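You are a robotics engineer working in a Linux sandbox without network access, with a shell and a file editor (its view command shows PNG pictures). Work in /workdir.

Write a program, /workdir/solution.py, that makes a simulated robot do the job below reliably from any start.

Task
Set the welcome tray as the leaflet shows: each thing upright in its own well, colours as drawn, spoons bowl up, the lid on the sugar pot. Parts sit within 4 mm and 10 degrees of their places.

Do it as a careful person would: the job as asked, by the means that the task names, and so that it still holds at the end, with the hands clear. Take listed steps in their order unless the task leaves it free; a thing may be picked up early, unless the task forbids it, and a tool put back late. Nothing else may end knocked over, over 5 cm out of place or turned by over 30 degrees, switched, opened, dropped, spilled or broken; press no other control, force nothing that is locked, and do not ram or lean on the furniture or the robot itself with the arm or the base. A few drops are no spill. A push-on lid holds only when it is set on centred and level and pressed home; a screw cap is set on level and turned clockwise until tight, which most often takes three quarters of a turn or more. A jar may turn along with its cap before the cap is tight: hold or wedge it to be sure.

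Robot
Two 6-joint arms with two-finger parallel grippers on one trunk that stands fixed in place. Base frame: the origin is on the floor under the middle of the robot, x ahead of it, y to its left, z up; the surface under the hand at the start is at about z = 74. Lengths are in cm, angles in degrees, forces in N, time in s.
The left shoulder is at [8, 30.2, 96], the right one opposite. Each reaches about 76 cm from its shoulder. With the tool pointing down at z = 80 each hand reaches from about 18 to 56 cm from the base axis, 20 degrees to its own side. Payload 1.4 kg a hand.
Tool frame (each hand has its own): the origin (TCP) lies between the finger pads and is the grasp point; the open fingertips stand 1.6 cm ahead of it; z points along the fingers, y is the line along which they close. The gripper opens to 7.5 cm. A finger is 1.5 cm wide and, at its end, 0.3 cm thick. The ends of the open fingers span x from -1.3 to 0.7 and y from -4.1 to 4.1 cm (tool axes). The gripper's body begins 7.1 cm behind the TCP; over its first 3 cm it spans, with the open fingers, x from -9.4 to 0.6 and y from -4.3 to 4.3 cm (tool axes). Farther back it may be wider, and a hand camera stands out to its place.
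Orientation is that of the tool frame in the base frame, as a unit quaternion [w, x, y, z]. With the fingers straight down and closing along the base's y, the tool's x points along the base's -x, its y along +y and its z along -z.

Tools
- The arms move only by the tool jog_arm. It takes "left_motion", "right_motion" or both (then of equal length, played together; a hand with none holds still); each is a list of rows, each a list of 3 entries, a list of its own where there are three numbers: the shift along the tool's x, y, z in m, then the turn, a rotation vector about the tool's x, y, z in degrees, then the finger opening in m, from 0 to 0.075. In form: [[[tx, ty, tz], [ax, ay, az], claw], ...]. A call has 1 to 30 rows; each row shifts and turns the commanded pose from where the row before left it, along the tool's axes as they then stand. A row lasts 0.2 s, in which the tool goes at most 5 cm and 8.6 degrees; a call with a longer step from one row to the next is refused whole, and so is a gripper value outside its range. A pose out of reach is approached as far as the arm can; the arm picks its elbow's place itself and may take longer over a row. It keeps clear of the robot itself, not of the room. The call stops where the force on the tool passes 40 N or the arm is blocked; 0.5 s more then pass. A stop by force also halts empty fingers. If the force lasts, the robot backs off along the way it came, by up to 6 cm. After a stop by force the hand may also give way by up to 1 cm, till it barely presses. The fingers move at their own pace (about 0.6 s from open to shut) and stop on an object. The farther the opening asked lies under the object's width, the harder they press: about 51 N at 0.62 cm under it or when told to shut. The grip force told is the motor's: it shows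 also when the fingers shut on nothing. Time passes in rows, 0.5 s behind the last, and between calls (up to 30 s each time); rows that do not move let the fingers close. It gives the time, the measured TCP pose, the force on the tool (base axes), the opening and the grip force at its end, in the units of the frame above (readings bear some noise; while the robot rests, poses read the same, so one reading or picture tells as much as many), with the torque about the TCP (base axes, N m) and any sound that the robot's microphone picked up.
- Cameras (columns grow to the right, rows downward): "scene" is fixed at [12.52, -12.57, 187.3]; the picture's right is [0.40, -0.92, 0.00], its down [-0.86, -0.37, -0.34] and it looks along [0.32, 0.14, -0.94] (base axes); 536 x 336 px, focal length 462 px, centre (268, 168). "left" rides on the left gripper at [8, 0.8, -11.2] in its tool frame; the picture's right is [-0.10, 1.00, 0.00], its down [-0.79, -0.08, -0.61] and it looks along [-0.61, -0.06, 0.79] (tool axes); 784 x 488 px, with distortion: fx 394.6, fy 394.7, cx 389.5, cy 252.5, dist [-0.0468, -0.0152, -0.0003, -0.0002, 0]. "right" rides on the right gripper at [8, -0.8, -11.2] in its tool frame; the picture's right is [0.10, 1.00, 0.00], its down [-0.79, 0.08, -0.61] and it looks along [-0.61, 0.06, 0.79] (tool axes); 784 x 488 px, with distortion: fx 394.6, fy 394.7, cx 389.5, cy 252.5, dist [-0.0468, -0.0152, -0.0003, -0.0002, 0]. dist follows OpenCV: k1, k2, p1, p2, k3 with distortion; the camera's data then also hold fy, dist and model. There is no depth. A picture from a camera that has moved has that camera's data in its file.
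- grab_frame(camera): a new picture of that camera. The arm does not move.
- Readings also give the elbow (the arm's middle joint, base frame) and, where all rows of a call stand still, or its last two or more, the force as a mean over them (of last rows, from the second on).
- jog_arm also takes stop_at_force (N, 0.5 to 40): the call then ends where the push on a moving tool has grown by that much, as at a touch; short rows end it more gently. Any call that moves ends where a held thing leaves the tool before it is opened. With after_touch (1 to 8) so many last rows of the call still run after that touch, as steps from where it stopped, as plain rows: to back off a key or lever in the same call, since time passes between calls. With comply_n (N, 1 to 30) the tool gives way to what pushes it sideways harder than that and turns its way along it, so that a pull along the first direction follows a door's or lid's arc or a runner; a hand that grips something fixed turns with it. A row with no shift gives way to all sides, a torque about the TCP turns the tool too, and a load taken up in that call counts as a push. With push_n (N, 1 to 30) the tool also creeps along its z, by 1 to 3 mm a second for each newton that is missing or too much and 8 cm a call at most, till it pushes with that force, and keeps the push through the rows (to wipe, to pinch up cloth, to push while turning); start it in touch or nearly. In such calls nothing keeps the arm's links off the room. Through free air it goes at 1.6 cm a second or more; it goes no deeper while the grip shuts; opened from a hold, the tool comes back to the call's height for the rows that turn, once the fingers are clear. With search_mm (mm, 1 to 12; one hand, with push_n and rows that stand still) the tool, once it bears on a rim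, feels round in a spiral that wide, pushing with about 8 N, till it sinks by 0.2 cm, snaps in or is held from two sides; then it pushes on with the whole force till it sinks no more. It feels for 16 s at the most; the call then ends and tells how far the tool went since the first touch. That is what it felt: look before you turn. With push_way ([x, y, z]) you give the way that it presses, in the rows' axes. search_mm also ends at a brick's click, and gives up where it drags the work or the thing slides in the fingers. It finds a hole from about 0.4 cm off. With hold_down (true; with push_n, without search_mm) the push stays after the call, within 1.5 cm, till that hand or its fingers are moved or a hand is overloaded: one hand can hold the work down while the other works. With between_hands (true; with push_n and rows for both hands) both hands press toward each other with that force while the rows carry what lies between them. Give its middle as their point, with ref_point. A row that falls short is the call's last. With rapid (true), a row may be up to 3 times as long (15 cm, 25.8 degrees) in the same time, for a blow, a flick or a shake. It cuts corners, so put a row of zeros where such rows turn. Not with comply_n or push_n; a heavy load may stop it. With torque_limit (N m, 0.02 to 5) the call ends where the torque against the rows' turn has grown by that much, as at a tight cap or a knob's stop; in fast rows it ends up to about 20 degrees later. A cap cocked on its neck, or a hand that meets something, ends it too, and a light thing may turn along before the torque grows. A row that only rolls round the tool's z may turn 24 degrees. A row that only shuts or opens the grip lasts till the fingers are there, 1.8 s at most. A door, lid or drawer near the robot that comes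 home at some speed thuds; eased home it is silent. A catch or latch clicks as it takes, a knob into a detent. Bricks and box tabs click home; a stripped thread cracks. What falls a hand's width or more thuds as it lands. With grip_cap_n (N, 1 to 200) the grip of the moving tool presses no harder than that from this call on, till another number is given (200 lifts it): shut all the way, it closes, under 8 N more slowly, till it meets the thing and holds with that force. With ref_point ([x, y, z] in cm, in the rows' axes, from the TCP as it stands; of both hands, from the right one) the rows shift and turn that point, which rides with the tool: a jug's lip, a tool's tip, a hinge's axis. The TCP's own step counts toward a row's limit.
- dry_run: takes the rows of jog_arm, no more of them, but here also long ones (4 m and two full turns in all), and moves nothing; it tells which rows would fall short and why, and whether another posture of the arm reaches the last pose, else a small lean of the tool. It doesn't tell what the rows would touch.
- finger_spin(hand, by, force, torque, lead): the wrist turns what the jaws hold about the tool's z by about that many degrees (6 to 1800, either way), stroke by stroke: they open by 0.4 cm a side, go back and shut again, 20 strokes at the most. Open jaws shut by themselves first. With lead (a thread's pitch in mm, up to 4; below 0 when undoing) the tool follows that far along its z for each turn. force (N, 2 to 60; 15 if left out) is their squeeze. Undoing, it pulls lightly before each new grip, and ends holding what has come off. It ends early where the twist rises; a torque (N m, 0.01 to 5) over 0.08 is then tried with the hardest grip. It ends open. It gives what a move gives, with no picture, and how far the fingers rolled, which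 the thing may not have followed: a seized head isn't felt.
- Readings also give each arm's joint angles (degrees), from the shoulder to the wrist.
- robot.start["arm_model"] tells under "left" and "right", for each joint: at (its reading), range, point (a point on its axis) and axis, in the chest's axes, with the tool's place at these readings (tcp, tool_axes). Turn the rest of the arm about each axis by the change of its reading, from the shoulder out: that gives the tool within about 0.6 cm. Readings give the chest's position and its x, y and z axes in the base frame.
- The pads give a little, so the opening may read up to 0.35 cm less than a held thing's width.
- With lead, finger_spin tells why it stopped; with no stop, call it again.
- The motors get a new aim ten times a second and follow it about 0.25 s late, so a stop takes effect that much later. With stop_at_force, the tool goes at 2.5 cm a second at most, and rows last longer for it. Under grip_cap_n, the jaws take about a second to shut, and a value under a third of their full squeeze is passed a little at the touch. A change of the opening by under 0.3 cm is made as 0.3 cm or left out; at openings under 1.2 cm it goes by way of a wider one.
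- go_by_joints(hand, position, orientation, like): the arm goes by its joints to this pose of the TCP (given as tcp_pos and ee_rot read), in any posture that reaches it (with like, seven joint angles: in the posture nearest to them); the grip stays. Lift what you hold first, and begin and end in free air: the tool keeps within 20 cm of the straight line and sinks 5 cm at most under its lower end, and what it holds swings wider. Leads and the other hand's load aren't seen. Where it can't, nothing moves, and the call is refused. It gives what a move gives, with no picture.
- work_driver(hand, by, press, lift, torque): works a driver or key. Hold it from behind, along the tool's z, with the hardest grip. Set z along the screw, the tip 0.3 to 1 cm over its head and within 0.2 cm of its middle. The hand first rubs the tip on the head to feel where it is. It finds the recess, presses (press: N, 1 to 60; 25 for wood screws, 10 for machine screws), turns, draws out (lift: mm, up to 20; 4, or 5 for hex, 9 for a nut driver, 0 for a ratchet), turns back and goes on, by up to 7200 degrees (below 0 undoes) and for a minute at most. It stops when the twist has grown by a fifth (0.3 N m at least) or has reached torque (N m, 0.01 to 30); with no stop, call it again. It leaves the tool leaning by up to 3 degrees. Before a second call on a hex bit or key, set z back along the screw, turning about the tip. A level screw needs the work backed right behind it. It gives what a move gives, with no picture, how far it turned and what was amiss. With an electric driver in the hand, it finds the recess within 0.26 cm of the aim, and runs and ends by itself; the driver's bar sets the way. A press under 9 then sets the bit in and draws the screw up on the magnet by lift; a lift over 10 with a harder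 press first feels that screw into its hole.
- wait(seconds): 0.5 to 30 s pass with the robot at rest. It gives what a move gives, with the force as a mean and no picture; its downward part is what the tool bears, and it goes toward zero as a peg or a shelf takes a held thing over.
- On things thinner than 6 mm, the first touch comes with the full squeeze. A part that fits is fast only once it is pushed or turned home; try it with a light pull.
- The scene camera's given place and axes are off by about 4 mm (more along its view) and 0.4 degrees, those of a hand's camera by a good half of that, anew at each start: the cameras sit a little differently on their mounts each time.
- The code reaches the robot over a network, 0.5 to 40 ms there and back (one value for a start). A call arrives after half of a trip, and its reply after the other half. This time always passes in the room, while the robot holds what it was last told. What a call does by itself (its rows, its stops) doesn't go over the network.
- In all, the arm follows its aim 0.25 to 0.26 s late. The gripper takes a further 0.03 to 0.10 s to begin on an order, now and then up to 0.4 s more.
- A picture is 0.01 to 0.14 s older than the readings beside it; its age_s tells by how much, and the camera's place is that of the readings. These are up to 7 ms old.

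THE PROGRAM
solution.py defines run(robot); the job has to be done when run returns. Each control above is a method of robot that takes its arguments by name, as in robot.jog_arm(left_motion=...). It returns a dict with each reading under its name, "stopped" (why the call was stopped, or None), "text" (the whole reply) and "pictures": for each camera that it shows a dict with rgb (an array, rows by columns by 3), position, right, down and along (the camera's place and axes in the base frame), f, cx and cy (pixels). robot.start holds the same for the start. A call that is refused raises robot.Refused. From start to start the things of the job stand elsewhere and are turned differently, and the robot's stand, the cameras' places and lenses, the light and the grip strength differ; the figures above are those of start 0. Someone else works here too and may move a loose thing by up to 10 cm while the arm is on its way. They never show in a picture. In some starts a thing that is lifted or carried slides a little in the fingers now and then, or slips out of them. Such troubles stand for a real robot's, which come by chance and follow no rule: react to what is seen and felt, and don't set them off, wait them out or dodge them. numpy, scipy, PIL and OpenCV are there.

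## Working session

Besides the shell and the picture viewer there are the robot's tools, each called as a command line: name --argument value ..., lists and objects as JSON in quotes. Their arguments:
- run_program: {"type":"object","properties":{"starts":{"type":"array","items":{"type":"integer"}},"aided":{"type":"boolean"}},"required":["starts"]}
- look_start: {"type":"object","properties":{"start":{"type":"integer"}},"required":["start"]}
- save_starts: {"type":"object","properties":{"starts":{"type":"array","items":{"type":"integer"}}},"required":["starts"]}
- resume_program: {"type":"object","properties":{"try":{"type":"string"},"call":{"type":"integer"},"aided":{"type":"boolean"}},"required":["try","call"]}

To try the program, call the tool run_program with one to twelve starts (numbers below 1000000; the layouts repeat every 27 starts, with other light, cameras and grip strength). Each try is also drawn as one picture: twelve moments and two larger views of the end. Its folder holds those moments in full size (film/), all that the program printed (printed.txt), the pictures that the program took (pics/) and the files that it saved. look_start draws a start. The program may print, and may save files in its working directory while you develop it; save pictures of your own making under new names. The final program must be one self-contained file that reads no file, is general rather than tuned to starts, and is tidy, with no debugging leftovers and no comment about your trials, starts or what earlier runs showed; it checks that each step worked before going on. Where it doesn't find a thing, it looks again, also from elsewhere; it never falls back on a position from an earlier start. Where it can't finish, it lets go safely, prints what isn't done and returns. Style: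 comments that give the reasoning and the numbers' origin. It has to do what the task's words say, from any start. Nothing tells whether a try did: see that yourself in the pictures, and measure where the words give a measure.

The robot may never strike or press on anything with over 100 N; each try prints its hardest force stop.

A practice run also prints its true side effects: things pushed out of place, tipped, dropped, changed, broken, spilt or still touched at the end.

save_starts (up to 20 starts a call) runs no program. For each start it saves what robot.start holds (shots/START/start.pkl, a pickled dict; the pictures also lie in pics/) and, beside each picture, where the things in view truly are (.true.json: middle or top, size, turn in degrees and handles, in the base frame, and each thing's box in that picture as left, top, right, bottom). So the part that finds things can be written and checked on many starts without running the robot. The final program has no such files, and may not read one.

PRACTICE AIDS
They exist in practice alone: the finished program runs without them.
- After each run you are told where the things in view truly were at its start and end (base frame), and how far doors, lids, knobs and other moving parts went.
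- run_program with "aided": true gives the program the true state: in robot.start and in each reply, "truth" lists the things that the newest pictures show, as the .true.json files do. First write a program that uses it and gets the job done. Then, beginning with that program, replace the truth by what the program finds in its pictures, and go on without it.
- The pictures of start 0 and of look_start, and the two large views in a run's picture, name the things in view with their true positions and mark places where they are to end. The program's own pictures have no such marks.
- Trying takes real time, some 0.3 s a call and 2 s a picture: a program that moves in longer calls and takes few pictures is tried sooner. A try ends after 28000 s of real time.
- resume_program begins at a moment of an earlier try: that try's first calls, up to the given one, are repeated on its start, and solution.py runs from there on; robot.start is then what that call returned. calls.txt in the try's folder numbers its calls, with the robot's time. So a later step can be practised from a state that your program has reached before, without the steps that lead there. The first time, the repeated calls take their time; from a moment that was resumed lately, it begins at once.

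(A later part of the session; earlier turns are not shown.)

View /workdir/runs/038_start18/film.png

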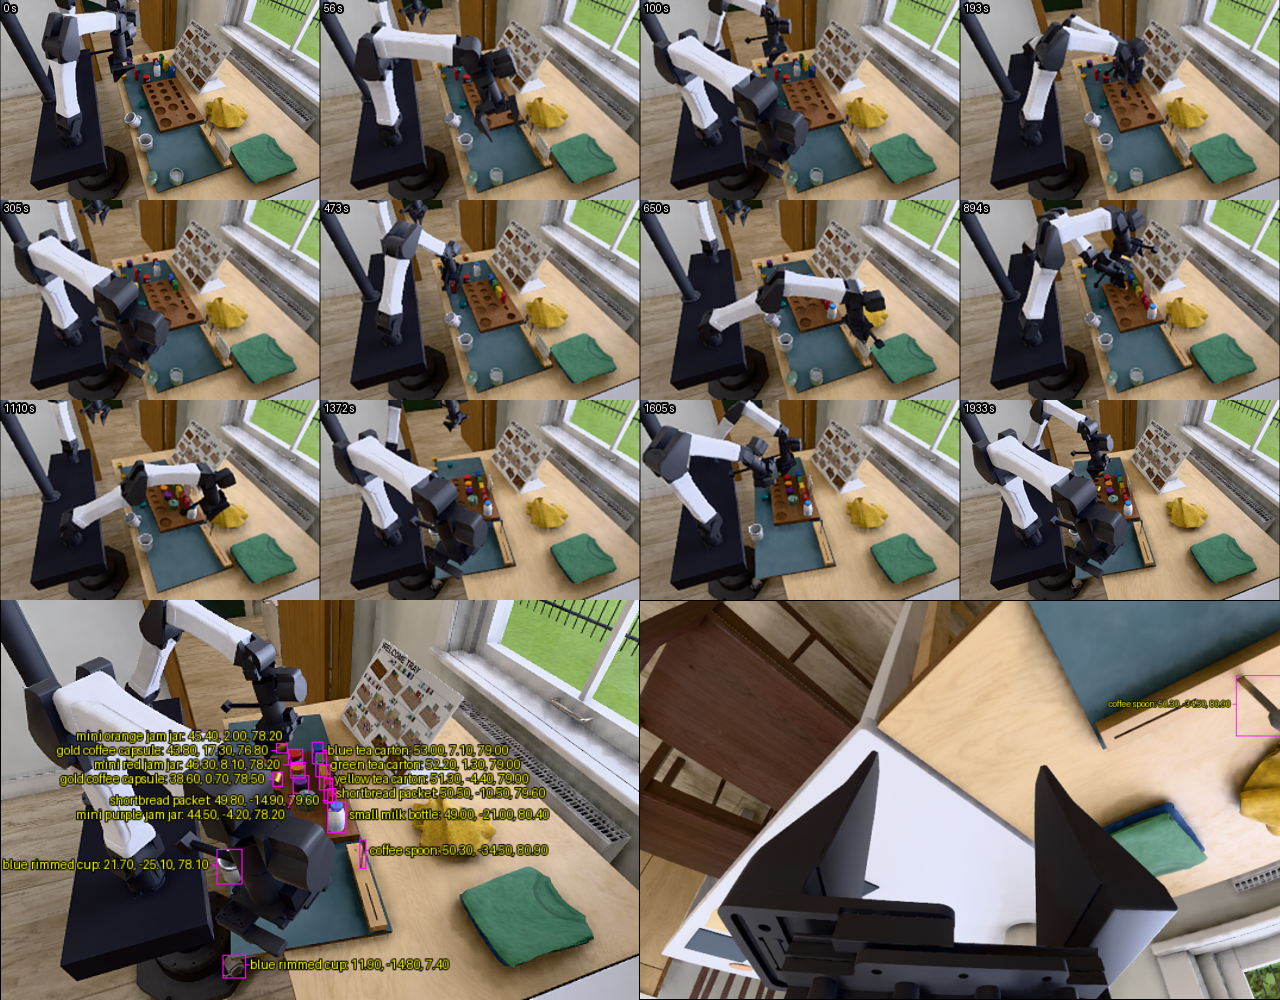

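```bash
cd /workdir/dev; ls; ls ../runs | tail -12; python sm.py -q 18 | tail -60
```

```text
__pycache__
an1.py
an2.py
an3.py
an4.py
an5.py
an6.py
an7.py
at.py
b2.py
ba.pkl
ba.py
build.py
c1.py
c2.py
c3.py
c4.py
c5.py
c6.py
cache.py
cam0.py
cc.sh
cl.py
cl2.py
cr.py
cr2.py
crops.py
cs.py
d1.py
dj.py
e1.py
e2.py
e3.py
ed.py
f1.py
f2.py
few.py
gm.py
gr.py
jb.py
jt.py
kin0.py
l1.py
l2.py
l3.py
l4.py
ld.py
lr.py
mk.py
mk2.py
ms.py
mt.py
offl.py
old_survey.py
ortho.py
ov.py
ovx.py
pl.py
pl2.py
prog.py
r_servo.py
r_survey.py
rec.py
res.sh
rp.py
rr.py
s1.py
sm.py
spy.py
st.py
sv.py
t1.py
t2.py
t3.py
t4.py
t5.py
tch.py
tr.py
tx.py
vz.py
why.py
xa.py
xc.py
xg.py
xk.py
xr.py
035_start12
035_start17
035_start24
035_start7
036_start17
037_start21
037_start24
037_start9
038_start15
038_start17
038_start18
038_start7
## 038_start18 1246 END cpu 336
264 shortbread 2: L24w1.6 >24spot R24w3.0 >24 slid slid *None >24 * True shortbread 2 c0.60 s0.95 d0.12 err[-0.01 0.06 -0.01] tilt 0/0
396 card: R0w0.2 >30 ! the left arm fell short; r True card c0.03 s0.91 d0.11 [10.59 1.95 81.1 ] 
502 red jam: L24w4.0 ! the red jam slipped out of the fingers; S L24w4.0 >24 True red jam c0.53 s0.73 d0.09 err[-0.06 0.06 -0.03] tilt 1/0
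566 orange jam: L-35w4.0 >55 *** True orange jam c0.28 s0.79 d0.11 err[-0.03 0.11 -0.02] tilt 0/0
623 purple jam: L36w4.0 ! the purple jam needs another grip; L36w4.0 >36 True purple jam c0.38 s0.75 d0.03 err[-0.07 0.14 0.03] tilt 1/0
779 spoon 2: R25w2.1 ! the spoon needs another grip; R34w2.1 ! the right arm fell short; ! the right arm fell short; ! the right arm fell short; S ['cup', 'cup'] ! nothing found that can be moved there; S ['cup', 'cup'] ! nothing found that can be moved there; S ['spoon', 'cup', 'cup'] ! nothing found that can be moved there;
1017 gold capsule 1: L0w3.4 >-0 slid None >5spot False ! the gold capsule does not go down there; >2spot slid None ! no way to set the gold capsule down; ! the left arm fell short; S ['cup', 'cup'] L-0w3.4 >-0 slid None >5spot False ! the gold capsule does not go down there; >14spot ~ gold capsule s0.50 c0.60 t0 h-152 -> s0.82 c0.80 t84 h15; L12w3.4 ! the fingers shut at 4.0 cm on the gold capsule; 1246 ABORT True c0.80 s0.82 d0.44 err[-0.06 0.02 0.04] tilt 84/84
```

```bash
cd /workdir/src; wc -l *; cat 50_arm.py
```

```text
   197 10_geometry.py
   179 20_world.py
    80 22_colours.py
   102 25_kinds.py
   245 30_camera.py
   376 40_things.py
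   400 50_arm.py
   237 55_plan.py
   706 60_job.py
  2522 total


# ------------------------------------------------------------------------------------- an arm

class Calibration:
    """Kalman filter for how an arm's true pose differs from what its motors read."""

    # Standard deviations beforehand, sized to the errors of some millimetres and 2 to 6 degrees.
    OFFSET, SAG, PLAY, FOOT, MOUNT, DRIFT = (slice(*s) for s in ((0, 6), (6, 12), (12, 18), (18, 24), (24, 30), (30, 36)))
    SIGMA = np.r_[1.2, 0.8, 0.8, 2.0, 2.0, 2.5,         # zero of each joint
                  0.01, 0.1, 0.1, 0.25, 0.25, 0.1,      # sag, in degrees per N m of the arm's weight
                  [0.07] * 6,                           # backlash
                  0.8, 0.8, 0.4, 0.5, 0.6, 0.6,         # the arm's foot against the tray
                  [0.25] * 3, [0.25] * 3,               # the camera on the hand
                  [0.04] * 3, [0.07] * 3]               # the rest, which changes with the posture

    def __init__(self, foot):
        self.nominal_foot = foot
        self.state = np.zeros(len(self.SIGMA))
        self.doubt = np.diag(self.SIGMA ** 2)
        self.sightings = 0

    @property
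    def foot(self):
        return nudge(self.nominal_foot, self.state[self.FOOT])

    @property
    def mount_error(self):
        return nudge(np.eye(4), self.state[self.MOUNT])

    @staticmethod
    def axes(frames):
        return np.stack([f[..., :3, k] for f, k in zip(frames, (2, 1, 1, 1, 2, 0))], -2)

    def weight_torques(self, frames):
        """Of the links' rough masses (kg) on each joint, in N m."""
        joints = np.stack([f[..., :3, 3] for f in frames[:6]], -2)
        hand = frames[5][..., :3, 3] + 6 * frames[5][..., :3, 0]
        loads = (((joints[..., 1, :] + joints[..., 2, :]) / 2, 1.5, 2), ((joints[..., 2, :] + joints[..., 3, :]) / 2, 1.0, 3),
                 (joints[..., 4, :], 0.5, 4), (hand, 1.0, 6))
        moment = sum(np.cross(at[..., None, :] - joints, -0.0981 * mass * Z) * (np.arange(6) < borne_by)[:, None]
                     for at, mass, borne_by in loads)
        return (moment * self.axes(frames)).sum(-1)

    def joint_error(self, q, play=0.0):
        s = self.state
        return s[self.OFFSET] + s[self.SAG] * self.weight_torques(forward(q)) + s[self.PLAY] * play

    def predict(self, q, play, mount):
        """The camera's pose at the joint readings q, and its derivative by the state."""
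        frames = [self.foot @ f for f in forward(q + self.joint_error(q, play))]
        tool = frames[6]
        camera = nudge(tool @ self.mount_error @ mount, self.state[self.DRIFT])
        eye = camera[:3, 3]
        joints = np.array([np.r_[np.cross(axis, eye - f[:3, 3]) * np.radians(1), axis]
                           for f, axis in zip(frames, self.axes(frames))]).T
        return camera, np.hstack([joints, joints * self.weight_torques(frames), joints * play, lever(eye - self.foot[:3, 3]),
                                  lever(eye - tool[:3, 3]) @ np.kron(np.eye(2), tool[:3, :3]), np.eye(6)])

    def moved(self, by):
        """What was learnt about the drift fades over some 30 degrees of joint travel."""
        keep = np.ones(len(self.state))
        keep[self.DRIFT] = np.exp(-np.linalg.norm(by) / 30)
        self.state *= keep
        self.doubt = self.doubt * np.outer(keep, keep) + np.diag(self.SIGMA ** 2 * (1 - keep ** 2))

    def learn(self, slope, step, information):
        """Takes in a fit that moved the camera by `step` from the prediction."""
        # No picture is trusted beyond 0.2 mm and 0.04 degrees; the first ones less, as the
        # derivatives are still taken some degrees away from the truth.
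        floor = spread(0.02, 0.04) * (100 if self.sightings < 2 else 1)
        before = slope @ self.doubt @ slope.T
        pull = (information + inv(before)) @ step
        gain = self.doubt @ slope.T @ inv(np.eye(6) + information @ (before + floor))
        self.state = self.state + gain @ pull
        self.doubt = self.doubt - gain @ information @ slope @ self.doubt
        self.doubt = (self.doubt + self.doubt.T) / 2
        self.sightings += 1


SQUEEZE = 20.0          # N; light cartons bear it.  The spoon and the card get twice that, lest they swivel.
# Friction leaves each joint about so many degrees short of its aim.
LAG = np.array([0.06, 0.33, 0.1, 0.14, 0.16, 0.08])


class Arm:
    """One arm.  `joints`, `tool` and all targets are true values; only `read` and `aim` are the motors'."""

    def __init__(self, robot, name, base):
        self.robot, self.name = robot, name
        self.foot_in_base = shift(6, 30 * SIDE[name], 96)
        self.calibration = Calibration(base @ self.foot_in_base)
        self.play = np.zeros(6)
        self.reply = robot.start
        self.read = self.aim = self.to_joints(self.reading())
        self.dragged = self.aim             # where friction alone would have left the joints
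        self.width = self.opening = min(robot.start[name + "_width"], FULLY_OPEN)
        picture = robot.start["pictures"][name]
        self.lens = Lens(picture)
        self.given_mount = inv(self.reading()) @ camera_pose(picture)
        self.mount = self.given_mount       # the camera's true pose on the fingers' frame
        self.mat_rgb = None
        self.load = None                    # the thing in the hand
        self.hold = None                    # its pose in the tool's frame
        self.gripped = 0.0                  # the opening at which it is held; 0 once it has slipped out
        self.parked = False
        self.other = None                   # the other arm

    def reading(self):
        w, x, y, z = self.reply[self.name + "_ee_rot"]
        m = shift(*self.reply[self.name + "_tcp_pos"])
        m[:3, :3] = Rotation.from_quat([x, y, z, w]).as_matrix()
        return m

    def to_joints(self, tool_in_base):
        return inverse(inv(self.foot_in_base) @ tool_in_base)

    def note(self, read):
        """Takes a new joint reading.  Backlash changes sides within 0.3 degrees of travel."""
        if np.isfinite(read).all():
            self.play = np.clip(self.play + (read - self.read) / 0.3, -1, 1)
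            self.calibration.moved(read - self.read)
            self.read = read

    @property
    def flange(self):
        """From the end of the kinematic chain to the fingers' frame."""
        return self.calibration.mount_error @ self.given_mount @ inv(self.mount)

    @property
    def tool(self):
        return self.calibration.predict(self.read, self.play, self.given_mount)[0] @ inv(self.mount)

    @property
    def joints(self):
        return self.read + self.calibration.joint_error(self.read, self.play)

    def pose_at(self, q):
        return self.calibration.foot @ forward(q)[6] @ self.flange

    def solve(self, tools):
        return inverse(inv(self.calibration.foot) @ tools @ inv(self.flange))

    @property
    def stops(self):
        """The joints' lowest and highest angles; the true ones and the readings both have to keep within the ranges."""
        offset = self.calibration.state[Calibration.OFFSET]
        return JOINT_LOW + np.maximum(offset, 0), JOINT_HIGH + np.minimum(offset, 0)

    def slack(self, q):
        """Degrees to the nearest joint stop; -inf beyond reach."""
        low, high = self.stops
        return np.nan_to_num(np.minimum(q - low, high - q).min(-1), nan=-np.inf)

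    def within_reach(self, column):
        """Joint angles for column coordinates; the wrist is drawn in and tilted where it has to be."""
        low, high = self.stops
        column, reach = np.array(column), np.hypot(*to_column(low + 1)[1:3])
        column[..., 1] = np.minimum(column[..., 1], np.sqrt(np.maximum(reach ** 2 - column[..., 2] ** 2, 0)))
        q = from_column(column)
        q[..., 3] = np.clip(q[..., 3], low[3] + 1, high[3] - 1)
        return q

    def raised(self, q, by):
        return self.within_reach(to_column(q) + (0, 0, by, 0, 0, 0))

    def for_motors(self, q):
        return q - self.calibration.joint_error(q, self.play)

    def rows(self, aims):
        tools = forward(np.vstack([self.aim, aims]))[6]
        steps = inv(tools[:-1]) @ tools[1:]
        spins = Rotation.from_matrix(steps[:, :3, :3]).as_rotvec(degrees=True)
        return {self.name + "_motion": [[(s[:3, 3] / 100).tolist(), r.tolist(), self.opening / 100]
                                        for s, r in zip(steps, spins)]}

    def send(self, aims, **options):
        """Plays motor aims, one a row; raises Trouble if the arm was stopped or has lost its load."""
        self.parked, aims = False, np.array(aims)
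        for _ in range(12):
            try:
                self.reply = self.robot.jog_arm(**self.rows(aims[:30]), **options)
            except self.robot.Refused as refusal:
                raise Trouble(f"the {self.name} arm refuses: {refusal}") from refusal
            self.width, stopped = self.reply[self.name + "_width"], self.reply["stopped"] or ""
            self.dragged = functools.reduce(lambda q, aim: np.clip(q, aim - LAG, aim + LAG), aims[:30], self.read)
            self.note(self.to_joints(self.reading()))
            self.aim = self.read if stopped else aims[:30][-1]
            # The robot also says so when a thing only shifts, as the card does when it snaps into line.
            gone = "left the tool" in stopped
            least = 0.04 if self.gripped < 1 else self.gripped - 0.6 if gone else 0.3
            if self.gripped and self.width < least:
                self.gripped = 0.0
                raise Trouble(f"the {self.load.name} slipped out of the fingers")
            if gone:
                aims = self.paced(aims[np.linalg.norm(aims - self.read, axis=1).argmin():], 1.0)
            elif stopped:
                raise Trouble(f"the {self.name} arm {stopped}")
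            elif not len(aims := aims[30:]):
                return
        raise Trouble(f"the {self.name} arm keeps stopping")

    def trim(self, most):
        """After a move through free air, half of the miss is put down to sag and drift, which last."""
        miss = np.clip(between(*forward([self.dragged, self.read])[6]), -most, most)
        aim = inverse(nudge(forward(self.aim)[6], miss - np.clip(miss / 2, -0.25, 0.25)))
        self.aim = aim if np.isfinite(aim).all() else self.aim

    def paced(self, aims, pace):
        """Rows along a dense path of motor aims, of `pace` cm or 7.5 degrees at most.

        They start gently and end more gently still, so that the soft arm comes to rest without swinging.
        """
        aims = np.vstack([self.aim, aims])
        tools = forward(aims)[6]
        steps = inv(tools[:-1]) @ tools[1:]
        spin = np.degrees(Rotation.from_matrix(steps[:, :3, :3]).magnitude())
        time = np.r_[0, np.cumsum(np.maximum(np.linalg.norm(steps[:, :3, 3], axis=1) / pace, spin / 7.5) + 1e-6)]
        for count in itertools.count(2):
            k = np.arange(count)
            ticks = np.cumsum(np.minimum(np.minimum((k + 1) / 2.5, ((count - k) / 3.5) ** 1.5), 1))
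            if ticks[-1] >= time[-1]:
                ticks = np.r_[ticks / ticks[-1], 1] * time[-1]
                return np.stack([np.interp(ticks, time, column) for column in aims.T], 1)

    def follow(self, path, pace=4.0):
        """Travels along a dense path of joint angles."""
        self.send(self.paced(self.for_motors(path), pace))
        # Sag explains a centimetre; beyond that the controller has held the arm back.
        if np.linalg.norm(forward(self.aim)[6][:3, 3] - forward(self.read)[6][:3, 3]) > 2:
            self.aim = self.read
            raise Trouble(f"the {self.name} arm fell short")
        self.trim(np.inf)

    def rise(self, by):
        self.follow(np.linspace(self.joints, self.raised(self.joints, by), 8), 2.0)

    def travel_to(self, poses):
        """By how much the motors have to turn for the tool to go from where it is to these poses."""
        path = self.solve(np.array([self.tool, *poses]))
        if self.slack(path[1:]).min() < -4 or not np.isfinite(path).all():
            raise Trouble(f"the {self.name} arm does not reach there")
        return self.for_motors(path[1:]) - self.for_motors(path[0])

    def glide(self, target, pace=1.2, touching=False):
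        """Moves the tool straight to a pose near by, leading each joint by its lag.

        Against something in the way it presses with about 0.5 N for each millimetre left to go.
        """
        here, times = self.tool, np.linspace(0, 1, 7)[1:]
        path = self.read + self.travel_to([nudge(here, t * between(here, target)) for t in times])
        lead = LAG * np.clip((path[-1] - self.read) / 0.05, -1, 1)
        push = self.aim - np.clip(self.aim, self.read - LAG, self.read + LAG)
        self.send(self.paced(path + lead + np.outer(1 - times, push), pace))
        if not touching:
            self.trim(0.5)

    def stir(self, radius):
        """Circles about the present aim, so that a thing pressed on a rim finds the opening."""
        angles = np.radians(np.arange(0, 481, 40))
        radii = radius * np.minimum(np.minimum(angles, angles[::-1]) / 1.2, 1)
        self.send(self.aim + self.travel_to(shift(radii * np.cos(angles), radii * np.sin(angles)) @ self.tool))

    def relax(self):
        """Takes off whatever push the arm exerts; friction keeps it where it is."""
        self.send(self.paced([self.read], 1.0))

    def open(self, opening, rows=2):
        self.opening, self.gripped = float(min(opening, FULLY_OPEN)), 0.0
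        self.send([self.aim] * rows)

    def shut(self, force):
        self.opening = 0.0
        self.send([self.aim] * 4, grip_cap_n=force)

    def allows(self, path):
        """Whether the controller, which keeps the arm off the robot itself, would follow this path."""
        aims = self.paced(self.for_motors(path), 2.5)
        aims = aims[np.unique(np.linspace(0, len(aims) - 1, 30).round().astype(int))]
        try:
            return "fall short" not in self.robot.dry_run(**self.rows(aims))["text"]
        except self.robot.Refused:
            return False

    def balls(self):
        """Balls that cover the hand and what it holds."""
        balls = hand_balls(max(self.width, self.opening))
        if self.load:
            points = apply(self.hold, self.load.kind.bumpers)
            balls = np.vstack([balls, np.c_[points, np.zeros(len(points))]])
        return balls

    def body(self, q):
        """The centres, in the tray's frame, and the radii of balls that cover the arm and its load in postures."""
        joints = [(self.calibration.foot @ frame)[..., :3, 3] for frame in forward(q)[1:5]]
        links = [np.linspace(a, b, 7, axis=-2) for a, b in zip(joints, joints[1:])]
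        hand = self.balls()
        return np.concatenate([*links, apply(self.pose_at(q), hand[:, :3])], -2), np.r_[[5.0] * 21, hand[:, 3] + 0.6]

    def bulk(self, q):
        """Those balls (x, y, z, radius) in one posture that hide more than the fingers do."""
        centres, radii = self.body(q)
        return np.c_[centres, radii][radii > 0.6]

    def apart(self, postures, others):
        """For each posture the least gap to the other arm in any of its postures."""
        (centres, radii), (far, sizes) = self.body(postures), self.other.body(others)
        return np.array([(cdist(own, far.reshape(-1, 3)) - radii[:, None] - np.tile(sizes, len(others))).min() for own in centres])

    def fingers(self):
        """The fingers as blockers."""
        tool = self.tool
        return [(Solid(corners), tool, 0.08) for corners in finger_pieces(self.width)]

    def look(self, blockers):
        """Takes a picture, finds the camera's true pose from it and improves the calibration."""
        picture = self.robot.grab_frame(camera=self.name)["pictures"][self.name]
        self.note(self.to_joints(camera_pose(picture) @ inv(self.given_mount)))
        cal, other = self.calibration, self.other
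        guess, slope = cal.predict(self.read, self.play, self.given_mount)
        view = View(picture, guess)
        view.read, view.play = self.read, self.play
        view.with_fingers = self.lens.free_mask(self.mount) & view.beside(
            (ball[:3] + ball[3] * SIGHTS[::5], 0) for ball in other.bulk(other.joints))
        view.free = view.with_fingers & self.lens.free_mask(self.mount, self.width) & view.beside(
            (apply(other.tool, corners), 0.2) for corners in finger_pieces(other.width))
        blockers = blockers + [(solid, arm.tool @ arm.hold, 0.4) for arm in (self, other) if arm.load for solid in arm.load.kind.solids]
        unsure = np.sqrt(np.trace((slope @ cal.doubt @ slope.T)[3:, 3:]))
        # Should the picture not fit, the arm may have been bent by a touch, or the mat been pushed.
        for tries, wider, pushed, least in ((60 if unsure > 2 else 8 if unsure > 0.6 else 1, 1, 0, 20), (12, 6, 0, 45), (40, 2, 1.2, 90)):
            doubt = cal.doubt.copy()
            doubt[cal.FOOT, cal.FOOT] += spread((pushed, pushed, 0), (0, 0, pushed))
            information, count, share = align(view, guess, wider * slope @ doubt @ slope.T, blockers, tries)
            # While the arm is uncalibrated, only a wide view of the wells rules out a false fit.
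            if share > 0.5 and count > (120 if unsure > 2 else least):
                cal.doubt = doubt
                cal.learn(slope, between(guess, view.pose), information)
                break
        view.pose = cal.predict(self.read, self.play, self.given_mount)[0]
        self.mat_rgb = view.classify(self.mat_rgb)
        return view

    def realign(self, view, blockers):
        """Sets the pose of an earlier view anew, with all that has been learnt since."""
        cal = copy.deepcopy(self.calibration)
        cal.moved(np.inf)
        guess, slope = cal.predict(view.read, view.play, self.given_mount)
        if align(view, guess, slope @ cal.doubt @ slope.T, blockers)[2] < 0.5:
            view.pose = guess
        self.mat_rgb = view.classify(self.mat_rgb)

    def find_fingers(self, views):
        """Fits the camera's place on the hand to the open fingers, which alone stay sharp in the views' mean."""
        mean = copy.copy(views[0])
        mean.rgb = np.mean([view.rgb for view in views], 0, dtype=np.float32)
        mean.free, mean.pose = self.lens.free_mask(), self.given_mount.copy()
        parts = []
        for side in (1, -1):
            corners = (FINGER_OUTLINE + self.width / 2 * Y) * (1, side, 1)
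            for a, b, count in zip(corners, corners[1:], (14, 8, 3, 2, 10, 16)):
                parts += [(a + (b - a) * (k + 0.5) / count, side * unit(b - a)) for k in range(count)]
        points, along = np.array(parts).transpose(1, 0, 2)
        outward = unit(np.cross(along, points - mean.eye))
        outward *= np.sign(outward[25, 2])          # point 25 is on a fingertip's end
        for span in narrowing(14) + [2.5] * 2:
            found, across, weight = mean.edges(points, along, outward, span, lambda c, *_: -c.sum(-1) / 1.7)
            miss, slope = mean.linearise(points, mean.eye, found, across)
            slope, w, firm = slope[:, :3], robust(miss, weight, span), np.eye(3) / 0.25 ** 2
            pull = slope.T * w @ miss + firm @ (self.given_mount[:3, 3] - mean.eye)
            mean.pose[:3, 3] += np.linalg.solve(slope.T * w @ slope + firm, pull)
        self.mount = mean.pose


def route(arm, start, end, room, balls, margin=1.5):
    """A dense path of joint angles between two postures that keeps clear of the room and the other arm, or None.

    The lowest path is preferred, since a thing that slips out of the fingers then falls least.
    """
    a, b = to_column(start), to_column(end)
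    ends = arm.pose_at(np.array([start, end]))
    clear = np.minimum(room.clearance(ends, balls), margin) - 0.1
    for rise, pull_in in ((0, 0), (2, 0), (4, 0), (6, 0), (8, 0), (11, 0), (8, 6), (12, 6), (15, 10), (18, 14), (-np.inf, 0)):
        first, last = a.copy(), b.copy()
        first[2], last[2] = np.maximum((a[2], b[2]), max(a[2], b[2]) + rise)
        t = np.linspace(0, 1, 36)[:, None]
        across = first + (last - first) * t - pull_in * np.sin(np.pi * t) * (0, 1, 0, 0, 0, 0)
        up, down = (np.linspace(*pair, 2 + int(abs(pair[0][2] - pair[1][2]))) for pair in ((a, first), (last, b)))
        path = arm.within_reach(np.vstack([up, across, down]))
        path[0], path[-1] = start, end
        if arm.slack(path[2:-2]).min() < min(0, *arm.slack(path[[0, -1]])) or not np.isfinite(path).all():
            continue
        # Near its ends a path may be as tight as they are.
        poses = arm.pose_at(path)
        aside = np.linalg.norm(poses[:, None, :2, 3] - ends[:, :2, 3], axis=-1) + abs(path[:, None, 5] - path[[0, -1], 5]) / 10
        if (room.clearance(poses, balls) >= np.minimum((clear + 0.5 * np.maximum(aside - 0.3, 0)).min(1), margin)).all():
            # The controller keeps the links apart, but not the fingers and the cameras.
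            gaps = arm.apart(path, arm.other.joints[None])
            if gaps.min() > min(gaps[0] - 0.3, margin):
                return path
    return None
```

```bash
cd /workdir/src; cat 55_plan.py
```

```text
# ------------------------------------------------------------------------------------ planning

# The tool's angle from a thing's axis; when it is positive, the camera's side is the lower one.
# Only -35 and 55 to 62 clear the table both while a thing lies and once it stands.
LEANS = (-150, -120, -105, -90, -75, -60, -35, -28, -15, 0, 12, 24, 36, 46, 55, 62, 75, 90, 105, 120, 150)
GRIP = [("tool", float, (4, 4)), ("width", float), ("span", float), ("cost", float)]
PAD = np.array([-0.2, 0, 0.6])   # the middle of the part of the pads that grips
TAKE, RELEASE = 1.0, 0.6         # by how much the fingers have to open beyond a thing's width, at least
CARD_PINCH = 9.8                 # the fingertips pinch the top 1.4 cm of the card, about this height
SLANT = 0.6                      # the sine of the steepest line along which the fingers may close


def grips(headings, width, heights, leans=LEANS, asides=(0,), depths=(PAD[2],), span=None, cost=0.0):
    """Tool poses in a thing's frame; of each list of places the first is the best.

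    The pads hold the thing `width` apart, at the tool's z `depths`; on the way they pass its `span`.
    """
    return np.array([(shift(z=height) @ turn(Z, heading) @ shift(aside) @ turn(Y, 180 - lean) @ shift(-PAD[0], 0, -depth),
                      width, span or width, cost + 0.6 * i + 0.5 * abs(aside) + k)
                     for heading, lean, aside, (i, height), (k, depth)
                     in itertools.product(headings, leans, asides, enumerate(heights), enumerate(depths))], GRIP)


def carton_grips(depth, width, heights):
    return np.r_[grips([0], width, heights, depths=(0.6, 1.1)),
                 grips([90], depth, heights, asides=(0, width / 4, -width / 4))]


def endwise_grips(length, asides):
    """Grips on a carton's top and bottom, for when it lies crosswise where only a slanting hand reaches."""
    crosswise = grips([0, 180], length, asides, leans=np.arange(0, 180, 15), depths=(0.6, 1.1), cost=3)
    crosswise["tool"] = shift(z=length / 2) @ turn(X, 90) @ crosswise["tool"]
    return crosswise


GRIPS = {
    **{name: np.r_[carton_grips(2.2, 4.6, (4.6, 5.4, 3.4)), endwise_grips(6.4, (0, 1, -1))] for name in KINDS if "tea" in name},
    "shortbread": carton_grips(1.6, 3.0, (5.6, 6.5, 4.0)),
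    "milk": np.r_[grips([0], 4.2, (4.9, 4.0)), grips([0], 2.85, [8.55], cost=3)],
    "card": grips([90, 270], 0.2, [CARD_PINCH + 0.3], leans=(-15, 0, 12), span=1.0),
    **{name: grips([0], 4.0, (3.3, 3.8, 2.5), depths=(0.6, 1.1)) for name in KINDS if "jam" in name},
    "pot": grips([0], 5.2, (3.0, 3.4)),
    "lid": grips([0], 1.3, [2.3], depths=[1.05]),
    "spoon": grips([0, 180], 2.1, [9.0]),
    **{name: grips([0], 3.4, (2.7, 2.2, 1.7), depths=(0.6, 1.1), span=3.6) for name in KINDS if "capsule" in name},
    "cup": grips(np.arange(0, 360, 15), 5.7, (4.4, 3.4)),
}


def way_up(tools, up=Z):
    """The steepest direction in which the fingers can leave a thing."""
    closing = tools[..., :3, 1]
    return unit(up - closing * (closing @ up)[..., None])


@functools.lru_cache(maxsize=None)
def usable_grips(name, up):
    """Which grips the open hand can take from above, if `up` is that direction in the thing's frame."""
    kind, tools, up = KINDS[name], GRIPS[name]["tool"], unit(np.array(up))
    usable = (tools[:, :3, 2] @ up < -0.2) & (abs(tools[:, :3, 1] @ up) < SLANT)
    balls = hand_balls(GRIPS[name]["span"][usable] + TAKE)
    centres, way = apply(tools[usable], balls[..., :3]), way_up(tools[usable], up)
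    depth = np.full(centres.shape[:2], -np.inf)
    for height in (0, 0.7, 1.5, 2.5, 4, 6, 8):
        points = centres + height * way[:, None]
        near = np.linalg.norm(points - kind.middle, axis=-1) < kind.size + balls[..., 3] + 0.3
        for solid in kind.solids:
            depth[near] = np.maximum(depth[near], solid.depth(points[near]))
    usable[usable] = (depth + balls[..., 3]).max(1, initial=-1) < -0.15
    return usable


def equivalents(kind, poses):
    """The poses spun about the thing's own axis in all ways that look the same."""
    return (poses[..., None, :, :] @ turn(Z, np.linspace(0, 360, kind.symmetry or 24, endpoint=False))).reshape(-1, 4, 4)


def askew(seat, tilt, lean=0.0):
    """The pose that the card would have in line with fingers of that tilt, while it has that lean in its slot.

    The card is held by its faces, and with the tool upright the slots are often out of reach.
    So the tool tilts away from the robot, and the card stands askew between the fingers.
    """
    return SEATS[seat][0] @ turn(Y, -lean) @ shift(z=CARD_PINCH) @ turn(Y, lean - tilt) @ shift(z=-CARD_PINCH)


def tilt_of(tool):
    """By how much the fingers point away from the robot."""
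    return 90 - angle_between(tool[:3, 2], X)


def swung(tool, angle):
    """The tool turned away from the robot about the wrist; a degree is 0.4 cm at the fingers and 0.6 at the card's foot."""
    wrist = apply(tool, -(HAND + WRIST) * Z)
    return shift(*wrist) @ turn(Y, -angle) @ shift(*-wrist) @ tool


def on_free_spots(kind, attitudes, room):
    """The attitudes set down on the freest spots of the mat."""
    points = grid(*[np.arange(low + 2.5, high - 2.4, 1.0) for low, high in MAT], [85.0])
    walls = Obstacles([(*p[:6], 100) for p in room.prisms if p[6] > MAT_Z])
    merit = walls.distance(points) - 0.002 * abs(points[:, 1]) + 0.002 * points[:, 0]
    places = []
    for _ in range(20 if attitudes else 0):
        spot = points[merit.argmax()]
        merit[np.linalg.norm(points - spot, axis=1) < 6] = -np.inf
        poses = lowered(kind, shift(*spot) @ np.array(attitudes) @ shift(*-kind.middle))
        plans = apply(poses, kind.bumpers) * (1, 1, 0) + (0, 0, 85)
        places += list(poses[(walls.distance(plans).min(1) > 0.9) & inside(plans, MAT, -0.5).all(1)])
    return places


def headings(pose):
    """A pose's attitude, turned about the vertical in steps of 30 degrees."""
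    return list(turn(Z, np.arange(0, 360, 30)) @ shift(*-pose[:3, 3]) @ pose)


def resting_places(thing, room):
    """Where a thing may wait for another grip: upright if it can stand, and lying if it lies."""
    kind = thing.kind
    attitudes = headings(np.eye(4))[:12 // (kind.symmetry or 12) * kind.stands]
    if thing.pose[2, 2] < 0.7:
        attitudes += headings(levelled(kind, thing.pose)[0] if thing.pose[2, 2] > -0.7 else kind.rests[1])
    return on_free_spots(kind, attitudes, room)


def rate(arm, tools, openings, room, fussy, margin=1.0):
    """Joint angles and costs of tool poses; `fussy` weighs the lean, which spoils the camera's view.

    A pose needs 1.5 degrees to the joints' stops and 1.7 mm of room, times the `margin`.
    """
    joints = arm.solve(tools)
    slack = arm.slack(joints)
    i = np.nonzero(slack > 1.5 * margin)[0]
    slack[i] = np.minimum(slack[i], arm.slack(arm.solve(shift(z=3) @ tools[i])) + 2)
    i = np.nonzero(slack > 1.5 * margin)[0]
    cost = np.full(len(tools), np.inf)
    for part in np.array_split(i, 1 + len(i) // 3000):
        gap = np.minimum(room.clearance(tools[part], hand_balls(openings[part])), 1.5)
        lean = np.degrees(np.arctan2(-tools[part, 2, 0], -tools[part, 2, 2]))
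        awkward = fussy[part] * (np.maximum(abs(lean - 10) - 15, 0) / 12) ** 2 + 8 * tools[part, 2, 1] ** 2
        cost[part] = np.where(gap > 0.17 * margin, 1.2 / np.maximum(gap, 0.1) - 0.8 + 12 / (slack[part] + 1) + awkward, np.inf)
    return joints, cost


class Plan:
    """The cheapest chain of moves that brings a thing to one of its goals.

    A place is a set of equivalent poses: where the thing is, its goal, or a resting place.  The
    table lists which arm can hold it at which pose with which grip; a move joins two rows that
    share arm and grip.
    """
    START, GOAL = 0, 1
    MOVE = 10.0                   # the cost of one more move, against that of tight or awkward ones
    ROW = [("arm", int), ("pose", int), ("grip", int), ("joints", float, 6), ("cost", float)]

    def __init__(self, thing, goals, seat, arms, room, tried):
        """The `goals` are poses, in that `seat` if any; rows like those already `tried` cost more."""
        self.thing, self.arms, self.room, self.tried, self.grips = thing, arms, room, tried, GRIPS[thing.name]
        self.seats = {self.START: thing.seat, self.GOAL: seat}
        places = [[(thing.pose, 0.0)], [(pose, 0.0) for pose in goals]] + [[(pose, 0.0)] for pose in resting_places(thing, room)]
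        for k, name in self.seats.items():
            if name and thing.name == "card":
                places[k] = [(askew(name, tilt), tilt / (1 + 4 * k)) for tilt in range(12 * k, 37, 1 + k)]
        entries = [(same, k, price) for k, place in enumerate(places) for pose, price in place
                   for same in equivalents(thing.kind, pose)]
        self.poses, self.place, self.price = (np.array(column) for column in zip(*entries))
        self.fussy = np.where(self.place == self.GOAL, 1.0, 0.6)
        self.table = self.rows(self.place <= self.GOAL)
        self.searched = False
        self.solve()

    def rows(self, which):
        usable = np.zeros((len(self.poses), len(self.grips)), bool)
        for k in np.nonzero(which)[0]:
            usable[k] = usable_grips(self.thing.name, tuple((self.poses[k, 2, :3] * 25).round() + 0.0))
        pose, grip = np.nonzero(usable)
        tools = self.poses[pose] @ self.grips["tool"][grip]
        openings = self.grips["span"][grip] + np.where(self.place[pose] == self.GOAL, RELEASE, TAKE)
        tables = []
        for k, arm in enumerate(self.arms):
            joints, cost = rate(arm, tools, openings, self.room, self.fussy[pose])
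            table = np.zeros(len(pose), self.ROW)
            table["arm"], table["pose"], table["grip"] = k, pose, grip
            table["joints"], table["cost"] = joints, cost + self.price[pose]
            tables.append(table[np.isfinite(cost)])
        table = np.concatenate(tables)
        for row in self.tried:
            table["cost"][self.like(table, row)] += 6
        return table

    @staticmethod
    def like(table, row):
        return (table["arm"] == row["arm"]) & (abs(table["joints"] - row["joints"]).max(1, initial=0) < 8)

    def solve(self):
        """Finds the cost to go from each place; resting places count only if there's no easy direct move."""
        t = self.table
        place = self.place[t["pose"]]
        self.to_go = np.full(self.place.max() + 1, np.inf)
        self.to_go[self.GOAL] = 0
        for _ in range(5):
            self.arrive = np.where(place == self.START, np.inf, t["cost"] + self.to_go[place])
            finish = np.full((len(self.arms), len(self.grips)), np.inf)
            np.minimum.at(finish, (t["arm"], t["grip"]), self.arrive)
            self.leave = self.MOVE + t["cost"] + self.grips["cost"][t["grip"]] + finish[t["arm"], t["grip"]]
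            np.minimum.at(self.to_go, place, self.leave)
        self.cost = self.to_go[self.START]
        if self.cost > 2 * self.MOVE + 2 and not self.searched:
            self.searched = True
            self.table = np.r_[t, self.rows(self.place > self.GOAL)]
            self.solve()

    def first_move(self):
        """The table's rows for taking the thing and for setting it down."""
        t = self.table
        take = t[np.where(self.place[t["pose"]] == self.START, self.leave, np.inf).argmin()]
        return take, t[np.where((t["arm"] == take["arm"]) & (t["grip"] == take["grip"]), self.arrive, np.inf).argmin()]

    def forbid(self, row):
        """Strikes out a row that proved impossible, and all with nearly the same posture."""
        self.table = self.table[~self.like(self.table, row)]
        self.solve()

    def targets(self, arm, opening, room):
        """Where to set the thing down as it really lies in the hand: pose, joint angles and place, best first."""
        # Setting it down anywhere, or back where it was, or however it hangs, is better than letting it fall.
        anyhow = on_free_spots(self.thing.kind, headings(arm.tool @ arm.hold), room)
        poses, place = np.array([*self.poses, *anyhow]), np.r_[self.place, np.full(len(anyhow), -1)]
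        price = np.r_[self.price + np.minimum(self.to_go, 100)[self.place] + 100 * (self.place == self.START), np.full(len(anyhow), 1000)]
        tools = poses @ inv(arm.hold)
        joints, cost = rate(arm, tools, np.full(len(tools), opening), room, np.r_[self.fussy, np.zeros(len(anyhow))], 0.1)
        cost += price
        cost[(tools[:, 2, 2] > -0.1) | (abs(tools[:, 2, 1]) > SLANT)] = np.inf
        return [(poses[k], joints[k], place[k]) for k in np.argsort(cost)[:np.isfinite(cost).sum()]]
```

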